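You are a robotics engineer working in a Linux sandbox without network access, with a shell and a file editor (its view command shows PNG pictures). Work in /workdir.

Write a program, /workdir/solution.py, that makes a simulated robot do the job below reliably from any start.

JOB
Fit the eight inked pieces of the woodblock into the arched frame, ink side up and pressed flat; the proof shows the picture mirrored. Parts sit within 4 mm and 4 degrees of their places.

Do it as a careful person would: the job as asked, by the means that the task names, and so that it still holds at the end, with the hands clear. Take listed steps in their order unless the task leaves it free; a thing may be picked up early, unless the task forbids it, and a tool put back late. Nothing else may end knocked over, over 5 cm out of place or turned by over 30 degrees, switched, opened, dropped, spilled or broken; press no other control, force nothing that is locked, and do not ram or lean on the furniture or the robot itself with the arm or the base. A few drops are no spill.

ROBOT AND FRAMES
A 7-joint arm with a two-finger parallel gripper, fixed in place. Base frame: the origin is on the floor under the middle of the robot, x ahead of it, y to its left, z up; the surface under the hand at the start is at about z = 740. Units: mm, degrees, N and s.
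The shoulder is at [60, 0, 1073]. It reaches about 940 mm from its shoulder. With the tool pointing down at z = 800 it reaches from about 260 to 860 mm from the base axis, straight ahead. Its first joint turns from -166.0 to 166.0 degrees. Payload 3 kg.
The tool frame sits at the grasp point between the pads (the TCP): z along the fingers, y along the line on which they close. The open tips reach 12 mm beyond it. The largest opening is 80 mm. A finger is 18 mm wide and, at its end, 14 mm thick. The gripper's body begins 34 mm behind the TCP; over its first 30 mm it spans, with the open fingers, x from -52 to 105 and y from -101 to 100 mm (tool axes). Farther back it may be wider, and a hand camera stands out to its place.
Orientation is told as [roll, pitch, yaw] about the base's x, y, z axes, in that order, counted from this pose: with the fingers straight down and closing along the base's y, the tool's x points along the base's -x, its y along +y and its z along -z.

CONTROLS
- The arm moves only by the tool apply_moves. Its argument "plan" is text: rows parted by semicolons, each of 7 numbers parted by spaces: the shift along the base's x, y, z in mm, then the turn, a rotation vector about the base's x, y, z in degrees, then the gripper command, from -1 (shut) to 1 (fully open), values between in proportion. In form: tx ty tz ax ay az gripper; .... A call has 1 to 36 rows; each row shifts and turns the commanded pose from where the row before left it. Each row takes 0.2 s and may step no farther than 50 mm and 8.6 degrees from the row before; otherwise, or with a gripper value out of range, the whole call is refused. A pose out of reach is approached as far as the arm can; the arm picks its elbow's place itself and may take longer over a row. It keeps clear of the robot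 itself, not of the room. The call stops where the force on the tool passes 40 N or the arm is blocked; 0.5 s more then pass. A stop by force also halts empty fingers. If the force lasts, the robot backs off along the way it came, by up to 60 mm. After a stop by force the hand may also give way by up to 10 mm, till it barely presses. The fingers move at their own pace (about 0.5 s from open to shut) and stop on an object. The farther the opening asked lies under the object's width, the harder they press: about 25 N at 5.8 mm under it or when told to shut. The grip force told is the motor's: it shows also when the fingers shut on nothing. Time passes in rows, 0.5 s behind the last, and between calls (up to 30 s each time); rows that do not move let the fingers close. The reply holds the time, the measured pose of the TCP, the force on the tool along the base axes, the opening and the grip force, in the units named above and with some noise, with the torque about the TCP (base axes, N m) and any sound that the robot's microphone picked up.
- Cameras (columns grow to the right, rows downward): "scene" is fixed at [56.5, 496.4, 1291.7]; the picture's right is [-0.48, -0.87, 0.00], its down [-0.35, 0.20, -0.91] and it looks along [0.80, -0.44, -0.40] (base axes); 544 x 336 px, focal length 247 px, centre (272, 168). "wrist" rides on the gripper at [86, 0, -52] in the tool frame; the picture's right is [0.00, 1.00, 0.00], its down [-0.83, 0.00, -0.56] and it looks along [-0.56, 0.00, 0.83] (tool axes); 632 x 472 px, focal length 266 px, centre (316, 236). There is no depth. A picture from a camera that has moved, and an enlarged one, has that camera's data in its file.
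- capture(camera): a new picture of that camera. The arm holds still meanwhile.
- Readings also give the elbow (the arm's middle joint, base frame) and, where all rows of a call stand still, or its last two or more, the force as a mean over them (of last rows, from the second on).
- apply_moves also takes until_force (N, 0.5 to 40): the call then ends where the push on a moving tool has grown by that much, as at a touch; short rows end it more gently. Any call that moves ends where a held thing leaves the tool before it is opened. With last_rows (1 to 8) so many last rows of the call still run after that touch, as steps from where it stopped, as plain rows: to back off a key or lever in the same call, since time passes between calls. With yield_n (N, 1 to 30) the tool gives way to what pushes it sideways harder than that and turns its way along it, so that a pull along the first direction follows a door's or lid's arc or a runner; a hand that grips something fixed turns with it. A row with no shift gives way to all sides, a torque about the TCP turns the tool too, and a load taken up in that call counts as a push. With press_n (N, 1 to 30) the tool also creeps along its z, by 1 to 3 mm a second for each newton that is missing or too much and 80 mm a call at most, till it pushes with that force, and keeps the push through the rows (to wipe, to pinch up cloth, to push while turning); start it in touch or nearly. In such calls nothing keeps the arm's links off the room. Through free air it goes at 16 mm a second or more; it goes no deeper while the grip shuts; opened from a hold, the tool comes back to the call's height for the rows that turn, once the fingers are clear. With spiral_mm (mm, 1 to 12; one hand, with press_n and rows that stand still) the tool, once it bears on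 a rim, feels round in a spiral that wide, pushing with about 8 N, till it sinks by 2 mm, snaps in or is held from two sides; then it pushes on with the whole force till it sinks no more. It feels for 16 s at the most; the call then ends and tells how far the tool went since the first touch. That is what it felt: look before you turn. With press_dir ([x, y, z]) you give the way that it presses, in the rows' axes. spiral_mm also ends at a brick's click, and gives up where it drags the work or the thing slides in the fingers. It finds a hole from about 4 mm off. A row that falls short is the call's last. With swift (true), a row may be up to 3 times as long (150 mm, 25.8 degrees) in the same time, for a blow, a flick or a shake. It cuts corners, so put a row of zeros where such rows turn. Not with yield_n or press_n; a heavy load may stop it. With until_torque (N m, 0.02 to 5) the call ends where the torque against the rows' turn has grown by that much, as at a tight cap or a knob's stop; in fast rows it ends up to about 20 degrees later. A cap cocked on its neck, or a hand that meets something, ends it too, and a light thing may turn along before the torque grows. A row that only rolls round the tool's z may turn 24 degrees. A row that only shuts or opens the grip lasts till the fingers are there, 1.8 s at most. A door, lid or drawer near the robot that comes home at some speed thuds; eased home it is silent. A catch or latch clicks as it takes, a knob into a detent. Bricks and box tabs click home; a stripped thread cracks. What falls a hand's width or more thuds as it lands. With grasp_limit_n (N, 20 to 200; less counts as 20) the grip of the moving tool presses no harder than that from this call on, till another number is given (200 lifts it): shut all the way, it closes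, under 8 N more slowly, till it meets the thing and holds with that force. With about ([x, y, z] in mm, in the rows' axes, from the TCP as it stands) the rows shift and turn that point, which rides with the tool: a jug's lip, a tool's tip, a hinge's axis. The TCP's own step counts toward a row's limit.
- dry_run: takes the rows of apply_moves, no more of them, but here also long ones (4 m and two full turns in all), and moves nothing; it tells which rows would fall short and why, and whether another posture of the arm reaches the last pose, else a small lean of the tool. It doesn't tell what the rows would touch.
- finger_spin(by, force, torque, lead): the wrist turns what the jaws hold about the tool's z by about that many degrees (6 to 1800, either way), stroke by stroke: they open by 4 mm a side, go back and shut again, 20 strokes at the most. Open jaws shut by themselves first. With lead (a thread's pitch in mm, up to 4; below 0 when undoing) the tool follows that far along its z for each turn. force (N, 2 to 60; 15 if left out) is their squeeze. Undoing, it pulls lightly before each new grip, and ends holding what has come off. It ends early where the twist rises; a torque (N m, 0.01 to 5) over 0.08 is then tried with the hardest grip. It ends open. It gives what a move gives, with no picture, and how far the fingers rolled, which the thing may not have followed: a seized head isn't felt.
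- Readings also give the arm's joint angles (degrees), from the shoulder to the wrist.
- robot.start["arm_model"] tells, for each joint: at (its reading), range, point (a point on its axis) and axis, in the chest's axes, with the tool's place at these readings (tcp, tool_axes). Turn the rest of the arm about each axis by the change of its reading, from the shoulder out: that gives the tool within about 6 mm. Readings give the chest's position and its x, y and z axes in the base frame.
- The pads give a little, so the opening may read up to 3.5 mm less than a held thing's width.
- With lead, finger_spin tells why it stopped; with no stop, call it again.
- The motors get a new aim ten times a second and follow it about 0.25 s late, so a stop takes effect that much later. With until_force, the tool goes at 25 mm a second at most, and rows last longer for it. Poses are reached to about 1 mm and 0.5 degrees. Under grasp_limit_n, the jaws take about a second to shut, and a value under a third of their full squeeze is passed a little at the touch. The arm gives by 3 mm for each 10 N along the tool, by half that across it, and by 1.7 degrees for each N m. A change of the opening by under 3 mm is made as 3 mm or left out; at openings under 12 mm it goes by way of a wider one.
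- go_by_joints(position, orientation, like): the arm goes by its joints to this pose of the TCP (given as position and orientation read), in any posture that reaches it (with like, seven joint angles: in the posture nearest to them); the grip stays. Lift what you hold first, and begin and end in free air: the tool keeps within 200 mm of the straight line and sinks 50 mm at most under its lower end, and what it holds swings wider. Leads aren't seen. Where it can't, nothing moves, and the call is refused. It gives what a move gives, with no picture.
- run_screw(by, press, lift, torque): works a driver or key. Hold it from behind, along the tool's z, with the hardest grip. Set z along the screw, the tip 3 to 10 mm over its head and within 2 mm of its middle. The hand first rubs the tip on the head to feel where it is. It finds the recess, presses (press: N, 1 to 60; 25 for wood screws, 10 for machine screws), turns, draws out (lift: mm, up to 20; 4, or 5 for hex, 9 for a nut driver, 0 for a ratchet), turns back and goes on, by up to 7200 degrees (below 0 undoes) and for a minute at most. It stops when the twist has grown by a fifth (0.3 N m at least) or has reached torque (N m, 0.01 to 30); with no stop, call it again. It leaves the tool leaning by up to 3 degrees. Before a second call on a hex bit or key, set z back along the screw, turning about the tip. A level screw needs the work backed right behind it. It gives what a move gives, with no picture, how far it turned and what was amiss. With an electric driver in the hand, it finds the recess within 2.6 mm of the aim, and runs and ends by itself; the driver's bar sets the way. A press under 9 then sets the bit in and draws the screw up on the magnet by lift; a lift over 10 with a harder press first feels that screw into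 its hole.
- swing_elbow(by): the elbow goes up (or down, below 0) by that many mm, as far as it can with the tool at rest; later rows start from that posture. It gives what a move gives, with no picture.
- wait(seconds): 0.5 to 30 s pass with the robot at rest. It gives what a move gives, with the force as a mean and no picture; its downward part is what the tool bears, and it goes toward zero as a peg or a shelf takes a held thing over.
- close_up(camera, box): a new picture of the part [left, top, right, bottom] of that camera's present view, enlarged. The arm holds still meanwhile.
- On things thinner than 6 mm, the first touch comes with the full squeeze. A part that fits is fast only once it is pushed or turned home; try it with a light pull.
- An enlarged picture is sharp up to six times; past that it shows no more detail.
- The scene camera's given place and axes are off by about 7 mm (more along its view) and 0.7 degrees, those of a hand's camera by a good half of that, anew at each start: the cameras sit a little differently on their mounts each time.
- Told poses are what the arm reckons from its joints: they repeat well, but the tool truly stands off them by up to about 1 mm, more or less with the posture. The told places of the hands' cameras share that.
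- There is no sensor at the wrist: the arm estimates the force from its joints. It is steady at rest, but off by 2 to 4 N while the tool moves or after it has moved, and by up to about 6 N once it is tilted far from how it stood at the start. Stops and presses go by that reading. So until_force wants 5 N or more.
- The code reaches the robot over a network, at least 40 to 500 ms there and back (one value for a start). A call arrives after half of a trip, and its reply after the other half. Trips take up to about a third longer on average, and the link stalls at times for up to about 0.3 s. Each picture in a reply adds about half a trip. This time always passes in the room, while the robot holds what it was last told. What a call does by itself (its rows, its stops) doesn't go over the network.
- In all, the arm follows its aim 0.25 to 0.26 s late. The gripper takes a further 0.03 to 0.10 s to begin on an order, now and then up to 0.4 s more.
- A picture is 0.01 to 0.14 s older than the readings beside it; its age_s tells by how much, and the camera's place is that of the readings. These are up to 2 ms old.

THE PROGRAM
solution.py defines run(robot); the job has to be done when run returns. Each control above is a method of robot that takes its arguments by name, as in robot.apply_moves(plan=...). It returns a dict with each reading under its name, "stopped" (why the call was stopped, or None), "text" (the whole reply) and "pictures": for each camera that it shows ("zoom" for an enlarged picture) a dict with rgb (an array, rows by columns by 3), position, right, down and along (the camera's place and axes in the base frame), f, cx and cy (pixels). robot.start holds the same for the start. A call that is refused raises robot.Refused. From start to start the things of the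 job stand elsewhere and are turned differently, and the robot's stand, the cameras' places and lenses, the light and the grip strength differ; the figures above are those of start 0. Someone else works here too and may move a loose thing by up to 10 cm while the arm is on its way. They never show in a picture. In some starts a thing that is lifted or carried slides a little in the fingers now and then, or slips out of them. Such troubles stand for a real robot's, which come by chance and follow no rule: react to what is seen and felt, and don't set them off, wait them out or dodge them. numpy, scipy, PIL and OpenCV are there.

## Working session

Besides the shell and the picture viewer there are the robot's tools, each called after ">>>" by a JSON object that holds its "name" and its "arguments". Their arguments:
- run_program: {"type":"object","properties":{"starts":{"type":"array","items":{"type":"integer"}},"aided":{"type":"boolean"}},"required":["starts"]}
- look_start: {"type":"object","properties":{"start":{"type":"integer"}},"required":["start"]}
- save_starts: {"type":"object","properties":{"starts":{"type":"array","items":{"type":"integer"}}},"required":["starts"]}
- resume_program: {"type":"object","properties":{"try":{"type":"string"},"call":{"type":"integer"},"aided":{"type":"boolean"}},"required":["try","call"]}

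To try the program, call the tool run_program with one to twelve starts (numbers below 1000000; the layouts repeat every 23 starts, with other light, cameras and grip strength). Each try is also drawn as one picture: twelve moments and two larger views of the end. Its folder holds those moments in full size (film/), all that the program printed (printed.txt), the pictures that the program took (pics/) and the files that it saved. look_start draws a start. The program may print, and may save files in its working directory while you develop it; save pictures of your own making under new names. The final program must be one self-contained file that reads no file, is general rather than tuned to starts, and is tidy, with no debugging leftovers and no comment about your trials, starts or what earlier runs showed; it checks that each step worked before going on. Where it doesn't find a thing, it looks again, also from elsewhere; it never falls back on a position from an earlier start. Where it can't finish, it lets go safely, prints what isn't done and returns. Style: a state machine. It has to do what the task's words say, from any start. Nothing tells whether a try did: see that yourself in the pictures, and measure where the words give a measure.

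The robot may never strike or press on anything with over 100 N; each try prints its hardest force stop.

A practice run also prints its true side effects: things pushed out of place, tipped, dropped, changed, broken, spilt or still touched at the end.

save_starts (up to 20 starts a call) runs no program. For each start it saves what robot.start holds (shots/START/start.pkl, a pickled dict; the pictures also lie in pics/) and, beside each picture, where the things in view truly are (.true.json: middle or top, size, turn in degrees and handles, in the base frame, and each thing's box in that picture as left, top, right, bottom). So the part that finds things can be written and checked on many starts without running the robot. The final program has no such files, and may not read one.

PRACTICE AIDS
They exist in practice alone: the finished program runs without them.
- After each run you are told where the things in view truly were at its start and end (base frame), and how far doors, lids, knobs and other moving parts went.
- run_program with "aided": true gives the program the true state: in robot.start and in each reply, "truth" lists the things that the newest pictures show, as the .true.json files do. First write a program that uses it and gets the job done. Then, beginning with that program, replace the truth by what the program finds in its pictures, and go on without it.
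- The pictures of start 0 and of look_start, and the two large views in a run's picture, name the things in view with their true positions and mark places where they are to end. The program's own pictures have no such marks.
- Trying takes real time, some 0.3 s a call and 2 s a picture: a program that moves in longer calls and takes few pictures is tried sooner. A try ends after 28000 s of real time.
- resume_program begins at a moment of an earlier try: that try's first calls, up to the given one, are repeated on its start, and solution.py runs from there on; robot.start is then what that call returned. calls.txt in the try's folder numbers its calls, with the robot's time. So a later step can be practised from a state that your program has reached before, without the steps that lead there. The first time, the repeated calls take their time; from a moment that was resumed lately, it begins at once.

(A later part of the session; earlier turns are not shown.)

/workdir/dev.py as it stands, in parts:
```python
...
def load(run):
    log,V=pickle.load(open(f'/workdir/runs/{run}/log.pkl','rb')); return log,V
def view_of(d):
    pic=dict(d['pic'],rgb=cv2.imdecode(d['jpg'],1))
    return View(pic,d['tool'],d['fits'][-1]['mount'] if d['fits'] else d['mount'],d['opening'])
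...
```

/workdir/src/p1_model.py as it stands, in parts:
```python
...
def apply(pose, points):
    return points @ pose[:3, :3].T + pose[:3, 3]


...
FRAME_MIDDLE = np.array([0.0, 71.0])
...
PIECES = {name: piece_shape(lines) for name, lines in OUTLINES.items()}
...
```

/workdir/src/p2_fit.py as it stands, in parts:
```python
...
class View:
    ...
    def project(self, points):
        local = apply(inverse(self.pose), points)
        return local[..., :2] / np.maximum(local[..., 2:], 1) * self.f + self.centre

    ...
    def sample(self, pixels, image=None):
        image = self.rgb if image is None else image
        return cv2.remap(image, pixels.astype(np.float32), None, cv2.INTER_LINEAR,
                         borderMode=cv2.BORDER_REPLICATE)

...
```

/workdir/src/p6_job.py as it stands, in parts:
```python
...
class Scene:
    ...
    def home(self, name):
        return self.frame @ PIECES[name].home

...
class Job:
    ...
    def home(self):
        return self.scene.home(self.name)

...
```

```bash
cd /workdir && cat > t23.py <<'E'
from dev import *
sh=PIECES['street']; c=sh.home[:2,3]+FRAME_MIDDLE
ims=[]
for s in (0,1,4,7,11,13,16,17,18,19,21):
    log,V=load(f'011_start{s}')
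    d=[d for d in V if d['state']==('check','street')][0]
    v=view_of(d); f=[f for f in d['fits'] if f['parts'][0][0]=='street'][0]
    gx,gy=np.meshgrid(np.arange(-104,104,1/7),np.arange(32,-3,-1/7))
    P=np.dstack([gx-c[0],gy-c[1],0*gx])
    im=v.sample(v.project(apply(f['pose'],P)))
    ims.append(np.clip(im[:,:,::-1]*1.4,0,255).astype('u1')); print(s,round(f['match'],2))
cv2.imwrite('v/a.png',np.vstack(ims[:6]))
E
python t23.py
```

```text
0 0.86
1 0.83
4 0.82
7 0.83
11 0.91
13 0.79
16 0.76
17 0.9
18 0.77
19 0.92
21 0.77
```

View /workdir/v/a.png

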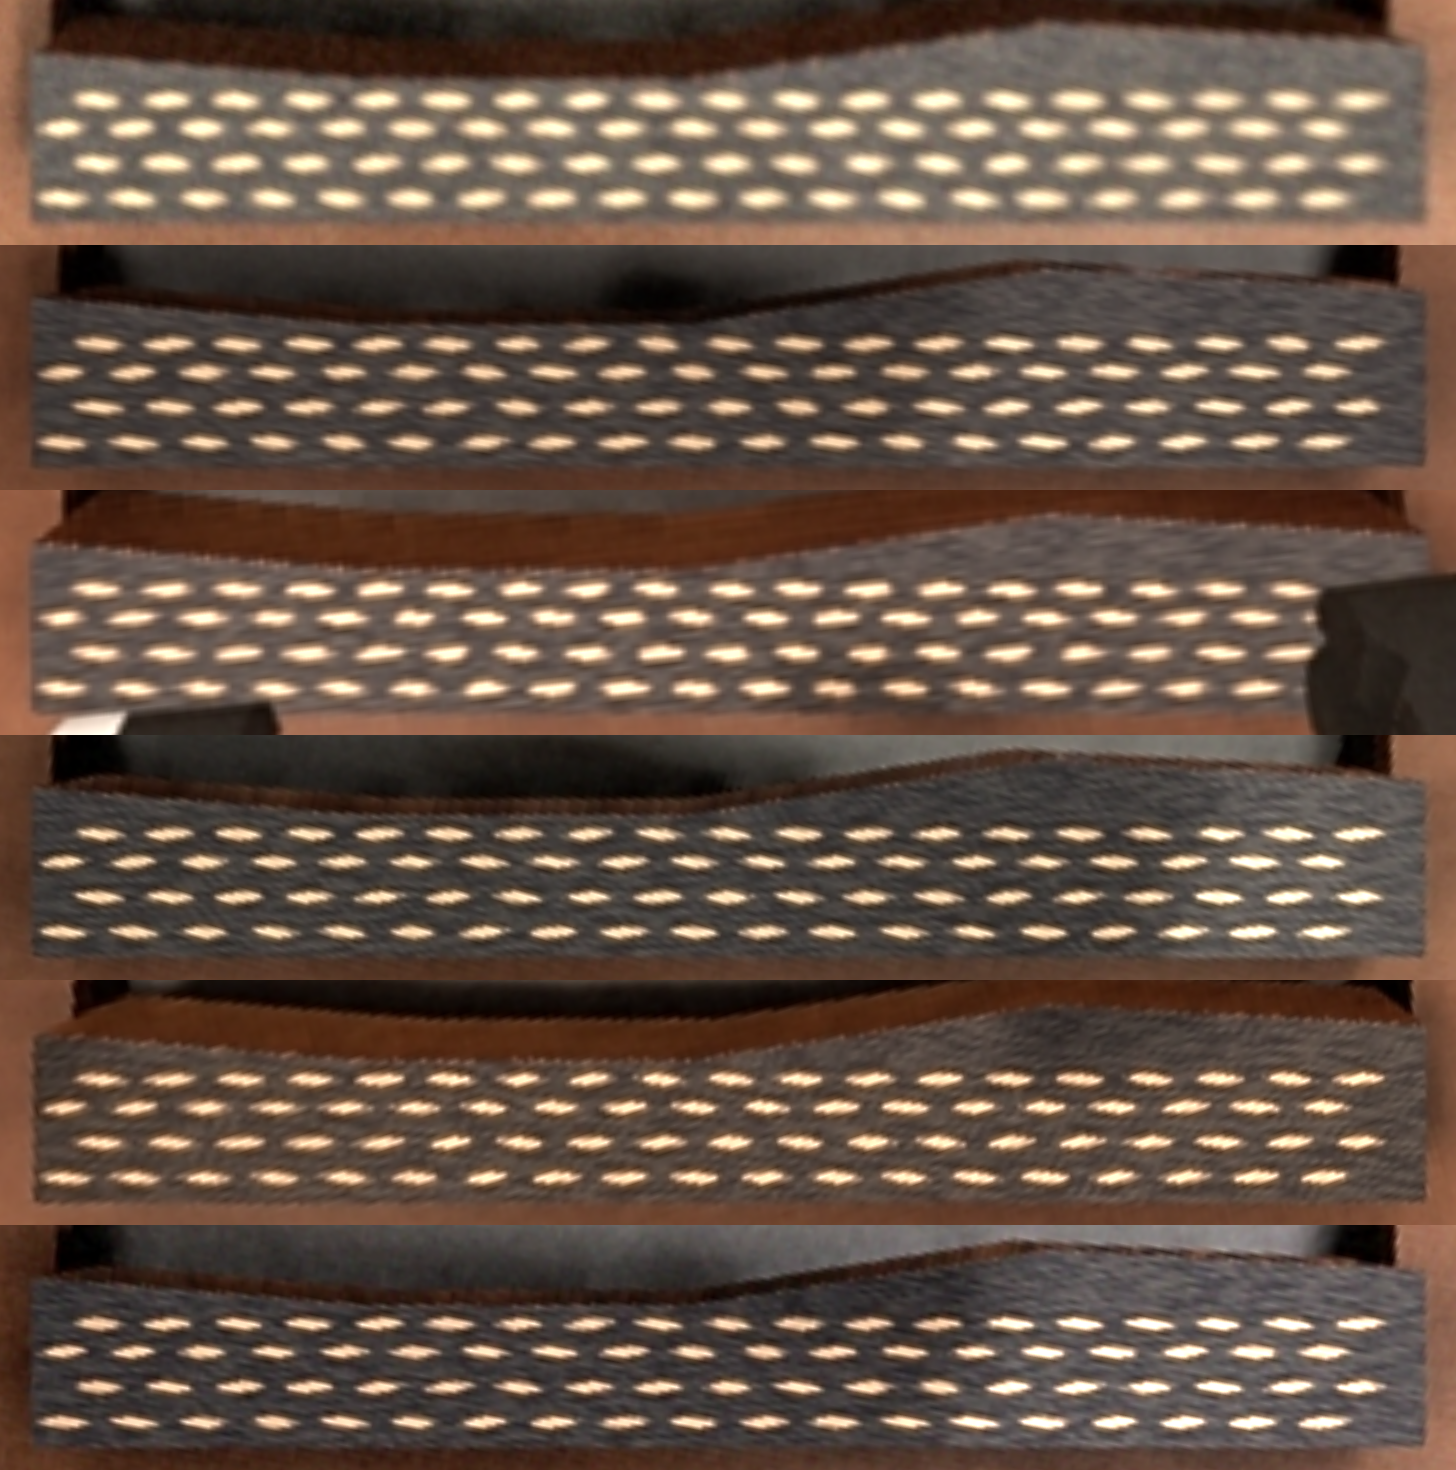

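```bash
cd /workdir && wc -l src/*.py && cat src/p1_model.py src/p2_fit.py
```

```text
  258 src/p1_model.py
  210 src/p2_fit.py
  157 src/p3_find.py
  137 src/p4_arm.py
  103 src/p5_grasp.py
  633 src/p6_job.py
   83 src/z_debug.py
 1581 total
"""Fits the eight inked pieces of the woodblock into their arched frame.

The hand camera finds the frame and the pieces by their outlines. Each piece is
taken near its top, measured again in the fingers, lowered into its place,
pressed flat and checked. Units: mm, degrees, N. Poses are 4 x 4 matrices in the
robot's base frame.
"""
import itertools
from dataclasses import dataclass

import cv2
import numpy as np
from scipy import ndimage, optimize, spatial
from scipy.spatial.transform import Rotation

# ------------------------------------------------------------------ the block

# The block as seen from its ink side (the proof, mirrored), counter-clockwise.
ARCH = [(x, 142 - 22 * (x / 100) ** 2) for x in range(100, -101, -25)]
DISC = [(20 + 28 * np.cos(a), 96 + 28 * np.sin(a)) for a in np.linspace(0, np.pi, 9)]
BORDER = [(-100, 0), (100, 0), *ARCH]
OUTLINES = {
    "street": [(-100, 0), (100, 0), (100, 26), (46, 29), (-6, 21), (-52, 21), (-100, 25)],
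    "gabled house": [(-100, 25), (-52, 21), (-52, 76), (-76, 97), (-100, 76)],
    "tree": [(46, 29), (100, 26), (100, 80), (91, 93), (75, 99), (58, 94), (46, 80)],
    "stepped house": [(-52, 21), (-6, 21), (-6, 88), (-17, 88), (-17, 101), (-41, 101),
                      (-41, 88), (-52, 88)],
    "low house": [(-6, 21), (46, 29), (46, 66), (35, 81), (5, 81), (-6, 66)],
    "day sky": [(-100, 77.8), (-97.94, 77.8), (-76, 97), (-54.06, 77.8), (-52, 77.8), (-52, 88),
                (-41, 88), (-41, 101), (-17, 101), (-17, 88), (-6, 88), *DISC[:3:-1],
                (20, 140.9), *ARCH[4:]],
    "evening sky": [(46.33, 82.6), (48.23, 82.6), (58, 94), (75, 99), (91, 93), (98.2, 82.6),
                    (100, 82.6), *ARCH[:4], (20, 140.9), *DISC[4::-1]],
    "sun": [(-6, 68.7), (-4.02, 68.7), (5, 81), (35, 81), (44.02, 68.7), (46, 68.7), (46, 80),
            *DISC, (-6, 88)],
}
PLAY = 0.3              # each part is cut this far back from the lines above
THICKNESS = 22.0
CHAMFER = 1.5           # round the pieces' undersides and the frame's mouth
MOUTH_DEPTH = 5.0
RIM_WIDTH = 18.0
FRAME_HEIGHT = 20.0
POCKET_DEPTH = 10.6

# ------------------------------------------------------------------- geometry

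UP = np.array([0.0, 0.0, 1.0])


def unit(v):
    return v / np.maximum(np.linalg.norm(v, axis=-1, keepdims=True), 1e-12)


def pose_of(position=(0, 0, 0), rotation=np.eye(3)):
    pose = np.eye(4)
    pose[:3, :3], pose[:3, 3] = rotation, position
    return pose


def turn(axis, degrees):
    return Rotation.from_rotvec(unit(np.asarray(axis, float)) * degrees, degrees=True).as_matrix()


def inverse(pose):
    return pose_of(-pose[:3, :3].T @ pose[:3, 3], pose[:3, :3].T)


def apply(pose, points):
    return points @ pose[:3, :3].T + pose[:3, 3]


def shifted(pose, by):
    return pose_of(pose[:3, 3] + by, pose[:3, :3])


def step_between(a, b):
    """The shift and the rotation vector (degrees) that lead from pose a to pose b."""
    spin = Rotation.from_matrix(b[:3, :3] @ a[:3, :3].T).as_rotvec(degrees=True)
    return np.r_[b[:3, 3] - a[:3, 3], spin]


def stepped(pose, step):
    spin = Rotation.from_rotvec(step[3:], degrees=True).as_matrix()
    return pose_of(pose[:3, 3] + step[:3], spin @ pose[:3, :3])


def distance(a, b):
    """How far two poses lie apart: (mm, degrees)."""
    step = step_between(a, b)
    return np.linalg.norm(step[:3]), np.linalg.norm(step[3:])


def tilt_of(pose):
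    return np.degrees(np.arccos(np.clip(pose[2, 2], -1, 1)))


def heading_of(pose):
    return np.degrees(np.arctan2(pose[1, 0] - pose[0, 1], pose[0, 0] + pose[1, 1]))


def levelled(pose, z):
    return pose_of([*pose[:2, 3], z], turn(UP, heading_of(pose)))


def wrapped(degrees, lowest=-180.0):
    return (degrees - lowest) % 360 + lowest


def at_height(points, z):
    return np.column_stack([points, np.broadcast_to(z, len(points))])


def edge_normals(polygon):
    along = unit(np.roll(polygon, -1, 0) - polygon)
    return np.column_stack([along[:, 1], -along[:, 0]])


def grown(polygon, by):
    after = edge_normals(polygon)
    before = np.roll(after, 1, 0)
    return polygon + by * (before + after) / (1 + (before * after).sum(1))[:, None]


def along_outline(polygon, spacing, margin=0.0):
    """Evenly spread points of a polygon's outline, with their outward normals."""
    points, normals = [], []
    for a, b, normal in zip(polygon, np.roll(polygon, -1, 0), edge_normals(polygon)):
        length = np.linalg.norm(b - a)
        if length > 2 * margin:
            s = np.linspace(margin, length - margin, int(length / spacing) + 2) / length
            points.append(a + s[:, None] * (b - a))
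            normals.append(np.tile(normal, (len(s), 1)))
    return np.vstack(points), np.vstack(normals)


def cross2(a, b):
    return a[..., 0] * b[..., 1] - a[..., 1] * b[..., 0]


def signed_distance(polygon, points):
    """Distance of points from a polygon's outline, negative inside."""
    edge = np.roll(polygon, -1, 0) - polygon
    rel = points[:, None] - polygon
    s = np.clip((rel * edge).sum(2) / (edge * edge).sum(1), 0, 1)
    gap = np.linalg.norm(rel - s[..., None] * edge, axis=2).min(1)
    spans = (rel[..., 1] >= 0) != (rel[..., 1] >= edge[:, 1])
    crossings = (spans & ((cross2(edge, rel) > 0) == (edge[:, 1] > 0))).sum(1)
    return np.where(crossings % 2 == 1, -gap, gap)


def moments_of(shape):
    """Area, centroid and covariance of a polygon or of a mask."""
    m = cv2.moments(shape.astype(np.float32))
    covariance = np.array([[m["mu20"], m["mu11"]], [m["mu11"], m["mu02"]]]) / m["m00"]
    return m["m00"], np.array([m["m10"], m["m01"]]) / m["m00"], covariance


class Prism:
    """A polygon, perhaps with a hole, that reaches from z = -height up to z = 0."""

    def __init__(self, outline, height, hole=None):
        self.outline, self.height, self.hole = np.asarray(outline, float), height, hole
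        self.radius = np.linalg.norm(self.outline, axis=1).max()
        self.corners = np.vstack([at_height(self.outline, z) for z in (0, -height)])

    def plan_distance(self, points):
        gap = signed_distance(self.outline, points)
        return gap if self.hole is None else np.maximum(gap, -signed_distance(self.hole, points))

    def clearance(self, points):
        """About how far points lie from the solid, negative inside."""
        above = np.maximum(points[:, 2], -self.height - points[:, 2])
        return np.maximum(self.plan_distance(points[:, :2]), above)

    def hides(self, eye, points):
        """Which lines of sight from the eye to the points pass through the solid."""
        ray = points - eye
        dz = np.where(abs(ray[:, 2]) < 1e-9, 1e-9, ray[:, 2])
        t = np.sort([-eye[2] / dz, (-self.height - eye[2]) / dz], axis=0)
        first, last = np.maximum(t[0], 0), np.minimum(t[1], 1 - 1 / np.linalg.norm(ray, axis=1))
        start = eye[:2] + ray[:, :2] * first[:, None]
        span = (ray[:, :2] * (last - first)[:, None])[:, None]
        hidden = self.plan_distance(start) < 0
        for loop in (self.outline, self.hole):
            if loop is not None:
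                edge, rel = np.roll(loop, -1, 0) - loop, loop - start[:, None]
                det = cross2(span, edge) + 1e-12
                a, b = cross2(rel, edge) / det, cross2(rel, span) / det
                hidden |= ((a > 0) & (a < 1) & (b > 0) & (b < 1)).any(1)
        return hidden & (last > first)


OUTLINE, CREASE = 1, 2      # an edge shows as one or the other: one of its faces is seen, or both


class Shape(Prism):
    """A prism with sample points on the edges that a camera can find.

    Each point has the normals of the two faces that meet there, and says in which
    guise it serves a rough fit (by colours) and a fine one (by sharp changes).
    """

    def __init__(self, outline, height, hole=None):
        super().__init__(outline, height, hole)
        self.points, self.tangents, self.face_a, self.face_b = np.zeros((4, 0, 3))
        self.rough, self.fine = np.zeros((2, 0), int)

    def add_edges(self, points, tangents, face_a, face_b, rough=0, fine=OUTLINE):
        for name, rows in (("points", points), ("tangents", tangents),
                           ("face_a", face_a), ("face_b", face_b)):
            rows = np.broadcast_to(rows, points.shape)
            setattr(self, name, np.vstack([getattr(self, name), rows]))
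        self.rough = np.r_[self.rough, np.full(len(points), rough)]
        self.fine = np.r_[self.fine, np.full(len(points), fine)]

    def add_ring(self, polygon, z, face_a, face_b, spacing, **guises):
        """An edge round a polygon; the faces' normals are given as (outward, upward)."""
        points, normals = along_outline(polygon, spacing, margin=1.2)
        faces = [unit(at_height(normals * out, up)) for out, up in (face_a, face_b)]
        self.add_edges(at_height(points, z), np.cross(UP, at_height(normals, 0)), *faces, **guises)


def piece_shape(lines):
    """The shape of a piece about the centroid of its ink face, and its home in the frame."""
    outline = grown(np.array(lines, float), -PLAY)
    centre = moments_of(outline)[1]
    shape = Shape(outline - centre, THICKNESS)
    shape.add_ring(shape.outline, 0, (0, 1), (1, 0), 1.5,
                   rough=OUTLINE | CREASE, fine=OUTLINE | CREASE)
    shape.add_ring(shape.outline, CHAMFER - THICKNESS, (1, 0), (1, -1), 4)
    shape.add_ring(grown(shape.outline, -CHAMFER), -THICKNESS, (1, -1), (0, -1), 4)
    normals = at_height(edge_normals(shape.outline), 0)
    heights = np.linspace(4 - THICKNESS, -2, 5)
    for corner, before, after in zip(shape.outline, np.roll(normals, 1, 0), normals):
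        if cross2(before, after) > 0:
            shape.add_edges(at_height(np.tile(corner, (5, 1)), heights), UP, before, after)
    shape.home = pose_of([*(centre - FRAME_MIDDLE), THICKNESS - POCKET_DEPTH])
    return shape


def frame_shape():
    """The shape of the frame about its middle at the rim's height."""
    border = np.array(BORDER, float) - FRAME_MIDDLE
    wall, slope = grown(border, PLAY), (-MOUTH_DEPTH, CHAMFER)
    shape = Shape(grown(border, RIM_WIDTH), FRAME_HEIGHT, hole=grown(wall, CHAMFER))
    shape.add_ring(shape.outline, 0, (0, 1), (1, 0), 3, rough=OUTLINE, fine=OUTLINE | CREASE)
    shape.add_ring(shape.outline, -FRAME_HEIGHT, (1, 0), (0, -1), 3, rough=OUTLINE)
    shape.add_ring(shape.hole, 0, (0, 1), slope, 3, rough=OUTLINE, fine=OUTLINE | CREASE)
    shape.add_ring(wall, -MOUTH_DEPTH, slope, (-1, 0), 3, rough=OUTLINE)
    # The floor mirrors the walls, which blurs its edge.
    shape.add_ring(wall, -POCKET_DEPTH, (0, 1), (-1, 0), 3, rough=CREASE, fine=0)
    return shape


FRAME_MIDDLE = np.array([0.0, 71.0])
FRAME = frame_shape()
PIECES = {name: piece_shape(lines) for name, lines in OUTLINES.items()}
SHAPES = {"frame": FRAME, **PIECES}
# ------------------------------------------------------- pictures and fitting

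FINGER_WIDTH, FINGER_TIP = 18.0, 12.0
PALM = -34.0            # the gripper's body begins here on the tool's z
POINT_WEIGHT = 0.1      # neighbouring points of an edge err alike, so each counts for little

# How far a thing is likely to lie from where it is expected, see fit().
FREE = (15, 15, 15, 10, 10, 10)
LEVEL = (5, 5, 0.3, 0.1, 0.1, 3)
GRIPPED = (10, 2, 10, 0.5, 10, 3)       # in the tool's axes


def hand_solids(tool, opening):
    """The fingers and the palm, a little enlarged, as (prism, pose) pairs."""
    finger = np.array([(-1, 14), (-1, -14), (8, -45), (42, -45), (38, -28), (18, -6), (16, 14)])
    finger = finger + (opening / 2, 0)
    sideways = np.array([[0, 0, 1], [1, 0, 0], [0, 1, 0]])
    solids = [(Prism(finger * (side, 1), 26), tool @ pose_of([13, 0, 0], sideways))
              for side in (1, -1)]
    palm = Prism([(-52, -101), (34, -101), (34, 101), (-52, 101)], 60)
    return solids + [(palm, tool @ pose_of([0, 0, PALM + 3]))]


def log_colour(rgb):
    """Redness, yellowness and brightness, each as a logarithm."""
    r, g, b = np.moveaxis(np.log(np.maximum(rgb, 0) + 8), -1, 0)
    return np.stack([r - g, g - b, (r + g + b) / 3], -1)


class View:
    """A picture of the hand camera, with the pose of the tool that took it."""

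    def __init__(self, picture, tool, mount, opening):
        self.rgb = np.asarray(picture["rgb"], np.float32)
        self.f = picture["f"]
        self.centre = np.array([picture["cx"], picture["cy"]]) - 0.5
        self.size = np.array(self.rgb.shape[1::-1])
        self.tool, self.mount = tool, mount
        self.hand = hand_solids(tool, opening)

    @property
    def pose(self):
        return self.tool @ self.mount

    @property
    def eye(self):
        return self.pose[:3, 3]

    def project(self, points):
        local = apply(inverse(self.pose), points)
        return local[..., :2] / np.maximum(local[..., 2:], 1) * self.f + self.centre

    def rays(self, pixels):
        return unit(at_height((pixels - self.centre) / self.f, 1)) @ self.pose[:3, :3].T

    def on_level(self, pixels, z):
        rays = self.rays(pixels)
        return self.eye + rays * ((z - self.eye[2]) / np.minimum(rays[:, 2], -0.05))[:, None]

    def sample(self, pixels, image=None):
        image = self.rgb if image is None else image
        return cv2.remap(image, pixels.astype(np.float32), None, cv2.INTER_LINEAR,
                         borderMode=cv2.BORDER_REPLICATE)

    def sees(self, points, solids=()):
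        pixels = self.project(points)
        seen = ((pixels > 3) & (pixels < self.size - 4)).all(1)
        for solid, pose in (*self.hand, *solids):
            back = inverse(pose)
            seen[seen] = ~solid.hides(apply(back, self.eye), apply(back, points[seen]))
        return seen


class EdgeProbe:
    """The edge points of a shape that a view shows, each with a search line across it."""

    def __init__(self, view, shape, pose, solids, rough=False):
        rotation = pose[:3, :3]
        points = apply(pose, shape.points)
        sight = unit(view.eye - points)
        a, b = ((faces @ rotation.T * sight).sum(1) for faces in (shape.face_a, shape.face_b))
        guise = np.where(a * b < 0, OUTLINE, np.where(np.minimum(a, b) > 0, CREASE, 0))
        top_shows = rotation[:, 2] @ unit(view.eye - pose[:3, 3]) > 0.15
        use = guise & (shape.rough if rough and top_shows else shape.fine) > 0
        self.wanted = use.sum()
        use[use] = view.sees(points[use], [(shape, pose), *solids])
        self.view, self.points = view, points[use]
        self.trust = np.where((guise & shape.rough)[use] > 0, 1.0, 0.4)
        self.telling = (guise & (shape.rough | OUTLINE))[use] > 0       # the others may not show
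        self.pixels = view.project(self.points)
        self.along, outward = (view.project(self.points + 0.2 * way[use] @ rotation.T) - self.pixels
                               for way in (shape.tangents, shape.face_b))
        self.along = unit(self.along)
        self.across = self.along[:, ::-1] * (1, -1)
        self.across *= np.where((outward * self.across).sum(1) < 0, -1, 1)[:, None]
        self.mm_per_px = apply(inverse(view.pose), self.points)[:, 2] / view.f

    def profiles(self, offsets):
        line = self.pixels[:, None] + self.across[:, None] * offsets[:, None]
        return np.mean([self.view.sample(line + self.along[:, None] * s) for s in (-1, 0, 1)], 0)

    def by_colours(self, reach):
        """Where each line passes from the shape's colours to those around it."""
        s = np.linspace(-1.5, 1.5, 37)
        offsets = s * reach
        cells = (log_colour(self.profiles(offsets)) + (1.0, 1.0, -2)) * (11, 11, 7)
        cells = np.ravel_multi_index(np.moveaxis(cells.astype(int), -1, 0), (28,) * 3, mode="clip")
        shares = []
        for weight in (np.clip(-s, 0, 1), np.clip(s, 0, 1)):
            counts = np.bincount(cells.ravel(), np.tile(weight, len(cells)), 28 ** 3)
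            shares.append(ndimage.gaussian_filter(counts.reshape((28,) * 3), 0.7).ravel()[cells])
        inside = (shares[0] - shares[1]) / (shares[0] + shares[1] + 1e-6)
        gain = ndimage.correlate1d(inside, np.r_[np.ones(6), 0, -np.ones(6)] / 12, axis=1)
        best = (gain - 0.1 * s ** 2)[:, 6:-6].argmax(1) + 6
        return offsets[best], gain[np.arange(len(best)), best] > 0.25

    def by_gradient(self, reach):
        """Where the sharpest change of colour lies on each line, to a fraction of a pixel."""
        offsets = np.arange(-reach - 3, reach + 3.01, 0.5)
        profiles = self.profiles(offsets)
        slope = np.linalg.norm(ndimage.gaussian_filter1d(profiles, 1.4, 1, order=1), axis=2) * 2
        left, middle, right = slope[:, 4:-6], slope[:, 5:-5], slope[:, 6:-4]
        offsets = offsets[5:-5]
        peaks = np.where((middle >= left) & (middle > right), middle, 0)
        best = (peaks * np.exp(-0.5 * (offsets / reach) ** 2)).argmax(1)
        pick = np.arange(len(best)), best
        bend = np.minimum(left[pick] - 2 * middle[pick] + right[pick], -1e-6)
        found = peaks[pick] > 1.5 + 0.025 * profiles.mean((1, 2))
        return offsets[best] + np.where(found, 0.25 * (left[pick] - right[pick]) / bend, 0), found

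    def planes(self, offsets):
        """The normals of the planes through the eye and the edges found."""
        pixels = self.pixels + self.across * offsets[:, None]
        return unit(np.cross(self.view.rays(pixels), self.view.rays(pixels + self.along)))


@dataclass
class Fit:
    pose: np.ndarray
    match: float = 0.0      # the share of the visible main edges that lie on edges of the picture
    seen: float = 0.0       # the share of the edges that nothing hides

    def good(self, match=0.7, seen=0.3):
        return self.match >= match and self.seen >= seen


def fit(parts, pose, view, give, slack, solids=(), anchor=None, axes=np.eye(3)):
    """Lays a rigid group of (shape, relative pose) parts on the edges in a view.

    The pose may be off by slack mm at first. give tells how far it is likely to lie
    from the anchor pose: mm along the axes, and degrees about them.
    """
    anchor = pose if anchor is None else anchor
    axes = np.kron(np.eye(2), axes) / give
    stiffness = axes @ axes.T
    slack_px = slack * view.f / np.linalg.norm(pose[:3, 3] - view.eye)
    rough = [r for r in slack_px * np.array([1, 1, 0.7, 0.5, 0.35, 0.25, 0.15]) if r > 2.5]

    def probes(is_rough):
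        placed = [(shape, pose @ offset) for shape, offset in parts]
        return [EdgeProbe(view, shape, at, [*solids, *placed[:i], *placed[i + 1:]], is_rough)
                for i, (shape, at) in enumerate(placed)]

    for stage, reach in enumerate(rough + [2.5, 2.0, 1.5]):
        is_rough = stage < len(rough)
        rows = []
        for probe in probes(is_rough):
            if len(probe.points) > 5:
                offsets, found = (probe.by_colours if is_rough else probe.by_gradient)(reach)
                rows.append(np.column_stack([apply(inverse(pose), probe.points),
                                             probe.planes(offsets), probe.mm_per_px,
                                             probe.trust])[found])
        if sum(map(len, rows)) < 15:
            return Fit(pose)
        rows = np.vstack(rows)
        local, normals, trust = rows[:, :3], rows[:, 3:6], rows[:, 7]
        noise = rows[:, 6] * reach * (0.3 if is_rough else 0.2)
        for _ in range(5):
            points = apply(pose, local)
            miss = (normals * (points - view.eye)).sum(1)
            weight = POINT_WEIGHT * trust / (noise ** 2 + miss ** 2)
            slope = np.hstack([normals, np.radians(np.cross(points - pose[:3, 3], normals))])
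            pull = stiffness @ step_between(pose, anchor) - slope.T @ (weight * miss)
            pose = stepped(pose, np.linalg.solve(slope.T * weight @ slope + stiffness, pull))
    hits, shown, wanted = [], 0, 0
    for probe in probes(is_rough=False):
        wanted += probe.wanted
        if len(probe.points):
            offsets, found = probe.by_gradient(2.5)
            near = abs(offsets) < np.maximum(0.8, 0.35 / probe.mm_per_px)
            hits += list((found & near)[probe.telling])
            shown += len(offsets)
    return Fit(pose, sum(hits) / max(len(hits), 1), shown / max(wanted, 1))


def best_fit(parts, pose, view, solids=(), give=FREE, **prior):
    """The best of some fits that begin at a pose, or a little nearer to the eye or farther."""
    sight, best = unit(pose[:3, 3] - view.eye), Fit(pose)
    prior.setdefault("anchor", pose)
    for slack, depth in ((2, 0), (4, 0), (4, -7), (4, 7), (7, 0)):
        found = fit(parts, shifted(pose, depth * sight), view, give, slack, solids, **prior)
        best = max(best, found, key=lambda f: f.match)
        if best.match > 0.88:
            break
    return best


def alone(shape):
    return [(shape, np.eye(4))]
```

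```bash
cd /workdir && cat src/p3_find.py src/p4_arm.py src/p5_grasp.py
```

```text
# -------------------------------------------------------------- finding things

# Colours as log_colour gives them, less the colour of the bare table.
COLOURS = {
    "street": (-0.06, -0.17, -0.70), "gabled house": (0.78, -0.02, -0.40),
    "tree": (-0.53, 0.34, -0.40), "stepped house": (0.02, 0.50, 0.10),
    "low house": (0.28, -0.66, -0.30), "day sky": (-0.46, -0.59, -0.25),
    "evening sky": (0.30, -0.25, 0.15), "sun": (0.37, 0.42, -0.05),
    "frame": (0.35, 0.20, -0.95),
}
WALNUT = "frame"        # the pieces' sides and backs have the frame's colour


def table_colour(view):
    colours = log_colour(view.rgb[::4, ::4]).reshape(-1, 3)
    woody = ((colours > (-0.02, 0.03, 4.0)) & (colours < (0.32, 0.45, 9.0))).all(1)
    return np.median(colours[woody], 0) if woody.mean() > 0.05 else np.array([0.14, 0.2, 4.9])


def colour_shares(rgb, table):
    """For each pixel, how likely it is to show each of the COLOURS."""
    colours = log_colour(rgb) - table
    spread = np.array([0.07, 0.07, 0.3], np.float32)
    scaled = (colours / spread).astype(np.float32)
    likeness = {}
    for name, colour in COLOURS.items():
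        axis = np.array(colour, np.float32) / spread
        strength = np.clip(scaled @ axis / (axis @ axis), 0.65, 1.25)
        likeness[name] = np.exp(-0.5 * ((scaled - strength[..., None] * axis) ** 2).sum(-1))
    # The street is as grey as a shadow; its light dashes tell it from one.
    light = colours[..., 2].astype(np.float32)
    ground = cv2.morphologyEx(light, cv2.MORPH_OPEN, np.ones((4, 4)))
    dashes = cv2.medianBlur(cv2.blur(light - ground, (3, 3)), 5)
    grey = np.exp(-0.5 * (((colours[..., :2] - (-0.02, -0.1)) / 0.09) ** 2).sum(-1))
    likeness["street"] = 5 * grey * np.clip(dashes / 0.06 - 0.7, 0, 1) * np.clip(-4 * ground, 0, 1)
    total = sum(likeness.values()) + np.exp(-0.5 * ((scaled * (1, 1, 0.5)) ** 2).sum(-1)) + 0.01
    # Where the red channel is burnt out, orange looks yellow.
    likeness["sun"] += likeness["stepped house"] * (rgb[..., 0] > 247)
    return {name: (value / total).astype(np.float32) for name, value in likeness.items()}


class Chart:
    """A view redrawn as a square map of a level round a centre, sorted by colours."""

    STEP = 1.5

    def __init__(self, view, centre, half):
        self.view, self.centre = view, np.asarray(centre, float)
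        self.middle = int(half / self.STEP)
        ticks = np.arange(-self.middle, self.middle + 1) * self.STEP
        grid = np.dstack(np.meshgrid(ticks, ticks, 0.0)) + self.centre
        blur = max(0.3, 0.35 * self.STEP * view.f / np.linalg.norm(self.centre - view.eye))
        rgb = view.sample(view.project(grid), cv2.GaussianBlur(view.rgb, (0, 0), blur))
        coarse = grid[::4, ::4]
        seen = view.sees(coarse.reshape(-1, 3)).reshape(coarse.shape[:2])
        self.seen = np.kron(seen, np.ones((4, 4), np.float32))[:len(ticks), :len(ticks)]
        self.shares = colour_shares(rgb, table_colour(view))

    def place_of(self, column, row):
        return self.centre + np.array([column - self.middle, row - self.middle, 0]) * self.STEP

    def patches(self, colour, shape):
        """The middles of a colour's patches that are about as big as the shape, best first."""
        mask = (self.shares[colour] * self.seen > 0.5).astype(np.uint8)
        mask = cv2.morphologyEx(mask, cv2.MORPH_CLOSE, np.ones((3, 3)))
        labels, _ = ndimage.label(ndimage.binary_opening(mask, np.ones((5, 5))))
        wanted = np.linalg.eigvalsh(moments_of(shape.outline)[2])
        found = []
        for label, box in enumerate(ndimage.find_objects(labels), 1):
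            _, middle, spread = moments_of(labels[box] == label)
            ratios = np.sqrt(np.linalg.eigvalsh(spread) / wanted) * self.STEP
            if 0.3 < ratios.min() and ratios.max() < 1.7 and 0.2 < ratios.prod() < 1.9:
                place = self.place_of(*middle + (box[1].start, box[0].start))
                found.append((abs(np.log(ratios)).sum(), place))
        return [place for _, place in sorted(found, key=lambda patch: patch[0])]

    def ink_share(self, name, pose):
        """How much of the ink that a piece would show in this pose is there."""
        ink = self.sketch(PIECES[name], pose, self.middle)[0] * self.seen
        return (ink * self.shares[name]).sum() / max(ink.sum(), 1)

    def sketch(self, shape, pose, reach):
        """Masks of the ink and of the bare wood that the shape would show in this pose."""
        eye = self.view.eye

        def drawn(polygon, z):
            rays = apply(pose, at_height(polygon, z)) - eye
            points = (eye + rays * (self.centre[2] - eye[2]) / rays[:, 2:] - self.centre)[:, :2]
            return np.round(points / self.STEP + reach).astype(np.int32)

        top, bottom = drawn(shape.outline, 0), drawn(shape.outline, -shape.height)
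        mask = np.zeros((2 * reach + 1,) * 2, np.uint8)
        for wall in np.stack([top, np.roll(top, 1, 0), np.roll(bottom, 1, 0), bottom], 1):
            cv2.fillConvexPoly(mask, wall, 1)
        cv2.fillPoly(mask, [bottom], 1)
        if shape.hole is not None:
            cv2.fillPoly(mask, [top], 1)
            cv2.fillPoly(mask, [drawn(shape.hole, -POCKET_DEPTH / 2)], 3)
        elif pose[:3, 2] @ (eye - pose[:3, 3]) > 0:
            cv2.fillPoly(mask, [top], 2)
        return np.float32([0, 0, 1, 0])[mask], np.float32([0, 1, 0, -0.3])[mask]

    def guesses(self, name, stances):
        """The poses, from these stances at any heading, that best cover the thing's colours."""
        shape = SHAPES[name]
        reach = min(int((shape.radius + shape.height) / self.STEP), self.middle)
        ink = (3 * self.shares[name] - 1) * self.seen
        wood = (2 * self.shares[WALNUT] - 1) * self.seen
        found = []
        for stance in stances:
            for heading in np.linspace(0, 360, int(shape.radius * 0.8), endpoint=False):
                pose = pose_of(self.centre, turn(UP, heading)) @ stance
                scores = sum(cv2.matchTemplate(image, mask, cv2.TM_CCORR) for image, mask
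                             in zip((ink, wood), self.sketch(shape, pose, reach)) if mask.any())
                _, score, _, (column, row) = cv2.minMaxLoc(scores)
                shift = self.place_of(column + reach, row + reach) - self.centre
                found.append((score, shifted(pose, shift)))
        found.sort(key=lambda guess: -guess[0])
        best = []
        for score, pose in found:
            if score < max(0.75 * found[0][0], 60) or len(best) == 5:
                break
            if all(distance(pose, other)[1] > 20 for other in best):
                best.append(pose)
        return best


def stances_of(shape):
    """The ways in which a piece can lie about a chart's centre: flat, leaning, fallen over."""
    leaning = [pose_of(rotation=turn((np.cos(a), np.sin(a), 0), 22))
               for a in np.radians(np.arange(0, 360, 60))]
    fallen = [pose_of([0, 0, -THICKNESS], turn((1, 0, 0), 180))]
    hull = shape.outline[spatial.ConvexHull(shape.outline).vertices]
    for a, b, normal in zip(hull, np.roll(hull, -1, 0), edge_normals(hull)):
        if a @ (b - a) < 0 < b @ (b - a):
            rotation = np.array([np.cross(UP, [*normal, 0]), UP * -1, [*-normal, 0]])
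            fallen.append(pose_of([0, 0, a @ normal - THICKNESS], rotation))
    return [[np.eye(4)], leaning, fallen]


def recognise(name, view, near, spread, solids=(), parts=None):
    """Finds the thing within spread mm of a place in a view; gives its pose, or None."""
    shape = SHAPES[name]
    parts = parts or alone(shape)
    chart = Chart(view, near, shape.radius + shape.height + spread)
    best = Fit(np.eye(4))
    for stances in [[np.eye(4)]] if shape is FRAME else stances_of(shape):
        for pose in chart.guesses(name, stances):
            found = fit(parts, pose, view, FREE, 4, solids)
            if 0.35 < found.match < 0.88:
                found = max(found, best_fit(parts, pose, view, solids),
                            best_fit(parts, found.pose, view, solids), key=lambda f: f.match)
            if found.seen > 0.6 and found.match > best.match:
                best = found
        if best.match > 0.85:
            break
    return best.pose if best.good() else None
# --------------------------------------------------------------------- the arm

DOWN = np.diag([-1.0, 1.0, -1.0])       # the tool's axes at orientation 0, 0, 0
FULL_OPENING = 80.0
SMALLEST_STEP = np.array([1, 1, 1, 0.5, 0.5, 0.5])
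WRIST_RANGE = (-104.0, 192.0)           # of the hand's heading, counted from straight outward
WRIST_BACK, WRIST_OFFSET, WRIST_REACH = 207.0, 88.0, 712.0


class Interrupted(Exception):
    """A move ended early: the hand met something, or lost what it held."""


def hand_rotation(heading, pitch=0.0):
    return turn(UP, heading) @ turn((0, 1, 0), pitch) @ DOWN


def backed_off(tool, by):
    return shifted(tool, -by * tool[:3, 2])


class Arm:
    """Moves the tool to poses, works the jaws and takes pictures."""

    def __init__(self, robot):
        start, camera = robot.start, robot.start["pictures"]["wrist"]
        self.robot, self.reading, self.jaws = robot, start, FULL_OPENING
        self.shoulder = np.add(start["chest position"], start["arm_model"]["point"][0])
        axes = np.column_stack([camera[axis] for axis in ("right", "down", "along")])
        axes = Rotation.from_matrix(axes).as_matrix()
        self.mount = inverse(self.tool) @ pose_of(camera["position"], axes)

    @property
    def tool(self):
        spin = Rotation.from_euler("xyz", self.reading["orientation"], degrees=True)
        return pose_of(self.reading["position"], spin.as_matrix() @ DOWN)

    @property
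    def opening(self):
        return self.reading["gripper_width"]

    def polar(self, place):
        """Distance and bearing of a place from the shoulder, in plan."""
        x, y = place[:2] - self.shoulder[:2]
        return np.hypot(x, y), np.degrees(np.arctan2(y, x))

    def place_at(self, radius, bearing, z):
        return np.r_[self.shoulder[:2] + turn(UP, bearing)[:2, 0] * radius, z]

    def reaches(self, tool):
        """Whether the wrist can be where this pose needs it, and can turn that far."""
        x, y, z = apply(inverse(tool), self.shoulder)
        stretch = np.hypot(np.hypot(x, y) - WRIST_OFFSET, z + WRIST_BACK)
        twist = wrapped(np.degrees(np.arctan2(y, x)), WRIST_RANGE[0])
        return stretch < WRIST_REACH and twist < WRIST_RANGE[1]

    def send(self, steps, **options):
        """Runs rows of steps; tells why they were stopped, if they were."""
        jaws = 2 * self.jaws / FULL_OPENING - 1
        rows = [" ".join(f"{value:.3f}" for value in (*step, jaws)) for step in steps]
        for first in range(0, len(rows), 36):
            self.reading = self.robot.apply_moves(plan="; ".join(rows[first:first + 36]), **options)
            if self.reading["stopped"]:
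                break
        return self.reading["stopped"]

    def follow(self, *poses, pace=40.0, **options):
        """Goes straight from pose to pose, by pace mm a row at most, and comes to rest."""
        steps, path = [], [self.tool, *poses]
        for a, b in zip(path, path[1:]):
            mm, degrees = distance(a, b)
            count = int(max(mm / pace, degrees / min(pace, 8.4))) + 1
            steps += [step_between(a, b) / count] * count
        stopped = self.send([*steps, np.zeros(6)], **options)
        if stopped:
            raise Interrupted(stopped)

    def rise(self, by, pace=15.0):
        self.follow(shifted(self.tool, by * UP), pace=pace)

    def travel(self, goal, height):
        """Goes round the base, not below a height, turning the hand the way its wrist can."""
        ends = []
        for pose in (self.tool, goal):
            radius, bearing = self.polar(pose[:3, 3])
            upright = pose[:3, :3] @ DOWN
            heading = bearing + wrapped(heading_of(upright) - bearing, np.mean(WRIST_RANGE) - 180)
            lean = Rotation.from_matrix(upright @ turn(UP, -heading)).as_rotvec(degrees=True)
            ends.append(np.r_[radius, bearing, max(pose[2, 3], height), heading, lean])
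        change = ends[1] - ends[0]
        change[1] *= np.radians(max(ends[0][0], ends[1][0]))
        count = int(max(np.linalg.norm(change[:3]) / 38, np.linalg.norm(change[3:]) / 8))
        path = [stepped(pose_of(self.place_at(*way[:3]), hand_rotation(way[3])),
                        np.r_[0, 0, 0, way[4:]]) for way in np.linspace(*ends, count + 2)]
        self.follow(*path, goal)

    def settle(self, goal):
        """Gets as near to a pose as the arm's smallest steps allow."""
        self.follow(goal, pace=15)
        for _ in range(3):
            step = np.round(step_between(self.tool, goal) / SMALLEST_STEP * 0.9) * SMALLEST_STEP
            if not step.any():
                break
            self.follow(stepped(self.tool, step))

    def feel(self, shift, force, pace=1.0):
        """Shifts the tool slowly till it meets a force; gives the length that is left."""
        goal = self.tool[:3, 3] + shift
        count = max(1, round(np.linalg.norm(shift) / pace))
        self.send([np.r_[shift, 0, 0, 0] / count] * count, until_force=force)
        return (goal - self.tool[:3, 3]) @ unit(shift)

    def set_jaws(self, opening):
        self.jaws = float(np.clip(opening, 0, FULL_OPENING))
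        self.send([np.zeros(6)] * 3)

    def viewpoint(self, target, away, twist=0.0, pitch=25.0):
        """The tool's pose that aims the camera at a target; it leans outward if it must."""
        for lean in np.arange(pitch, -40, -10):
            rotation = hand_rotation(self.polar(target)[1] + twist, lean)
            tool = pose_of(target - rotation @ apply(self.mount, away * UP), rotation)
            if twist or self.reaches(tool):
                break
        return tool

    def look(self):
        picture = self.robot.capture(camera="wrist")["pictures"]["wrist"]
        return View(picture, self.tool, self.mount, self.opening)

    def look_closer(self, view, target, radius):
        """Enlarges the part of the present view that lies round a target."""
        height = 2 * radius * view.f / apply(inverse(view.pose), target)[2]
        size = view.size * np.clip(height / view.size[1], 1 / 6, 1)
        corner = np.clip(view.project(target) - size / 2, 0, view.size - size)
        box = [int(edge) for edge in (*corner, *(corner + size))]
        picture = self.robot.close_up(camera="wrist", box=box)["pictures"]["zoom"]
        return View(picture, self.tool, self.mount, self.opening)
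# ---------------------------------------------------------------------- grasps

JAW_ROOM = 6.0          # between each open finger and the piece


@dataclass
class Grasp:
    hold: np.ndarray        # the tool's pose in the piece's axes, once the jaws are shut
    roll: float             # how far the hand is rolled from that as it comes in
    width: float
    cost: float

    @property
    def opening(self):
        return min(self.width + 2 * JAW_ROOM + 0.3 * abs(self.roll), FULL_OPENING)

    def tool_at(self, piece):
        return piece @ self.hold @ pose_of(rotation=turn((1, 0, 0), self.roll))


def pinches_of(shape):
    """Where parallel pads hold an outline so that it neither turns nor squeezes out.

    Gives (cost, middle, heading, width) rows; the jaws close across the heading.
    """
    points, _ = along_outline(shape.outline, 0.25)
    headings, offsets = np.arange(-2, 182, 2), np.arange(-26, 27, 2)
    low, high = np.zeros((2, len(headings), len(offsets)))
    for i, heading in enumerate(headings):
        along, across = (points @ turn(UP, heading)[:2, :2]).T
        under = abs(along - offsets[:, None]) < FINGER_WIDTH / 2
        low[i], high[i] = np.where(under, across, 99).min(1), np.where(under, across, -99).max(1)
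    width = high - low
    pinches = []
    for i, j in np.argwhere((width[1:-1, 1:-1] > 15) & (width[1:-1, 1:-1] < FULL_OPENING - 8)) + 1:
        slips = (width[i, j] - width[i, [j - 1, j + 1]].min()) / 2
        turns = (width[i, j] - width[[i - 1, i + 1], j].min()) / np.radians(2)
        steps = max(abs(np.diff(side[i, j - 1:j + 2])).max() for side in (low, high)) / 2
        if slips < 0.25 and turns < 3 and steps < 0.5:
            middle = turn(UP, headings[i])[:2, :2] @ (offsets[j], (low[i, j] + high[i, j]) / 2)
            cost = 0.15 * abs(offsets[j]) + 0.2 * turns + 8 * slips + 4 * steps + 0.02 * width[i, j]
            pinches.append((cost, middle, headings[i], width[i, j]))
    chosen = []
    for pinch in sorted(pinches, key=lambda p: p[0]):
        if all(abs(wrapped(2 * (pinch[2] - other[2]))) > 20
               or np.linalg.norm(pinch[1] - other[1]) > 5 for other in chosen):
            chosen.append(pinch)
    return chosen


def grasps_of(shape):
    """The ways to take a piece by its walls from the ink side, the best first."""
    grasps = []
    for (cost, middle, heading, width), flip, pitch, roll, depth in itertools.product(
            pinches_of(shape), (0, 180), range(-32, 33, 8), (0, -1, 1, -2, 2), (9, 6)):
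        roll *= np.degrees(np.arctan(3 / width))
        rotation = hand_rotation(heading + flip, pitch)
        tips = np.r_[middle, 4 * abs(np.sin(np.radians(pitch))) - depth]
        hold = pose_of(tips - FINGER_TIP * rotation[:, 2], rotation)
        extra = 0.15 * abs(pitch) + 0.02 * abs(roll) * width + (9 - depth)
        grasps.append(Grasp(hold, roll, width, cost + extra))
    return sorted(grasps, key=lambda grasp: grasp.cost)


def face_grasps_of(shape, pose):
    """The ways to take a piece that stands on its side: from above, by its two faces."""
    up = unit(pose[2, :3] * (1, 1, 0))
    along = np.cross(up, UP)
    points = at_height(along_outline(shape.outline, 1)[0], 0)
    grasps = []
    for offset, side in itertools.product((0, -12, 12), (1, -1)):
        top = (points @ up)[abs(points @ along - offset) < 5].max()
        tips = offset * along + (top - 9) * up - THICKNESS / 2 * UP
        hold = pose_of(tips + FINGER_TIP * up, np.column_stack([side * along, side * UP, -up]))
        grasps.append(Grasp(hold, side * (90 - tilt_of(pose)), THICKNESS, 0.1 * abs(offset)))
    return grasps


def back_grasps_of(grasps):
    """The like of the upright ones among these grasps, for a piece that lies on its ink."""
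    over = pose_of([0, 0, 2 * FINGER_TIP + THICKNESS - 18], turn((1, 0, 0), 180))
    return [Grasp(grasp.hold @ over, 0.0, grasp.width, 0.1 * grasp.width) for grasp in grasps
            if grasp.roll == 0 and tilt_of(grasp.hold) > 179 and grasp.hold[2, 3] < 4]


def finger_points(opening):
    """Points on the surface of both fingers, in the tool's axes."""
    section = [(0, 12), (7, 12), (14, 12), (0, 4), (15, 4), (17, -6), (27, -17), (37, -28)]
    return np.array([(x, side * (opening / 2 + y), z) for y, z in section for side in (-1, 1)
                     for x in np.linspace(-0.5, 0.5, 3) * FINGER_WIDTH])


PALM_POINTS = np.array([(x, y, PALM) for x in np.linspace(-52, 105, 8)
                        for y in np.linspace(-101, 101, 11) if x < 45 or abs(y) < 45])


def room_for(points, solids):
    """The least distance between the points and the solids."""
    return min([solid.clearance(apply(inverse(pose), points)).min() for solid, pose in solids
                if np.linalg.norm(points - pose[:3, 3], axis=1).min() < solid.radius + 40],
               default=20.0)
```

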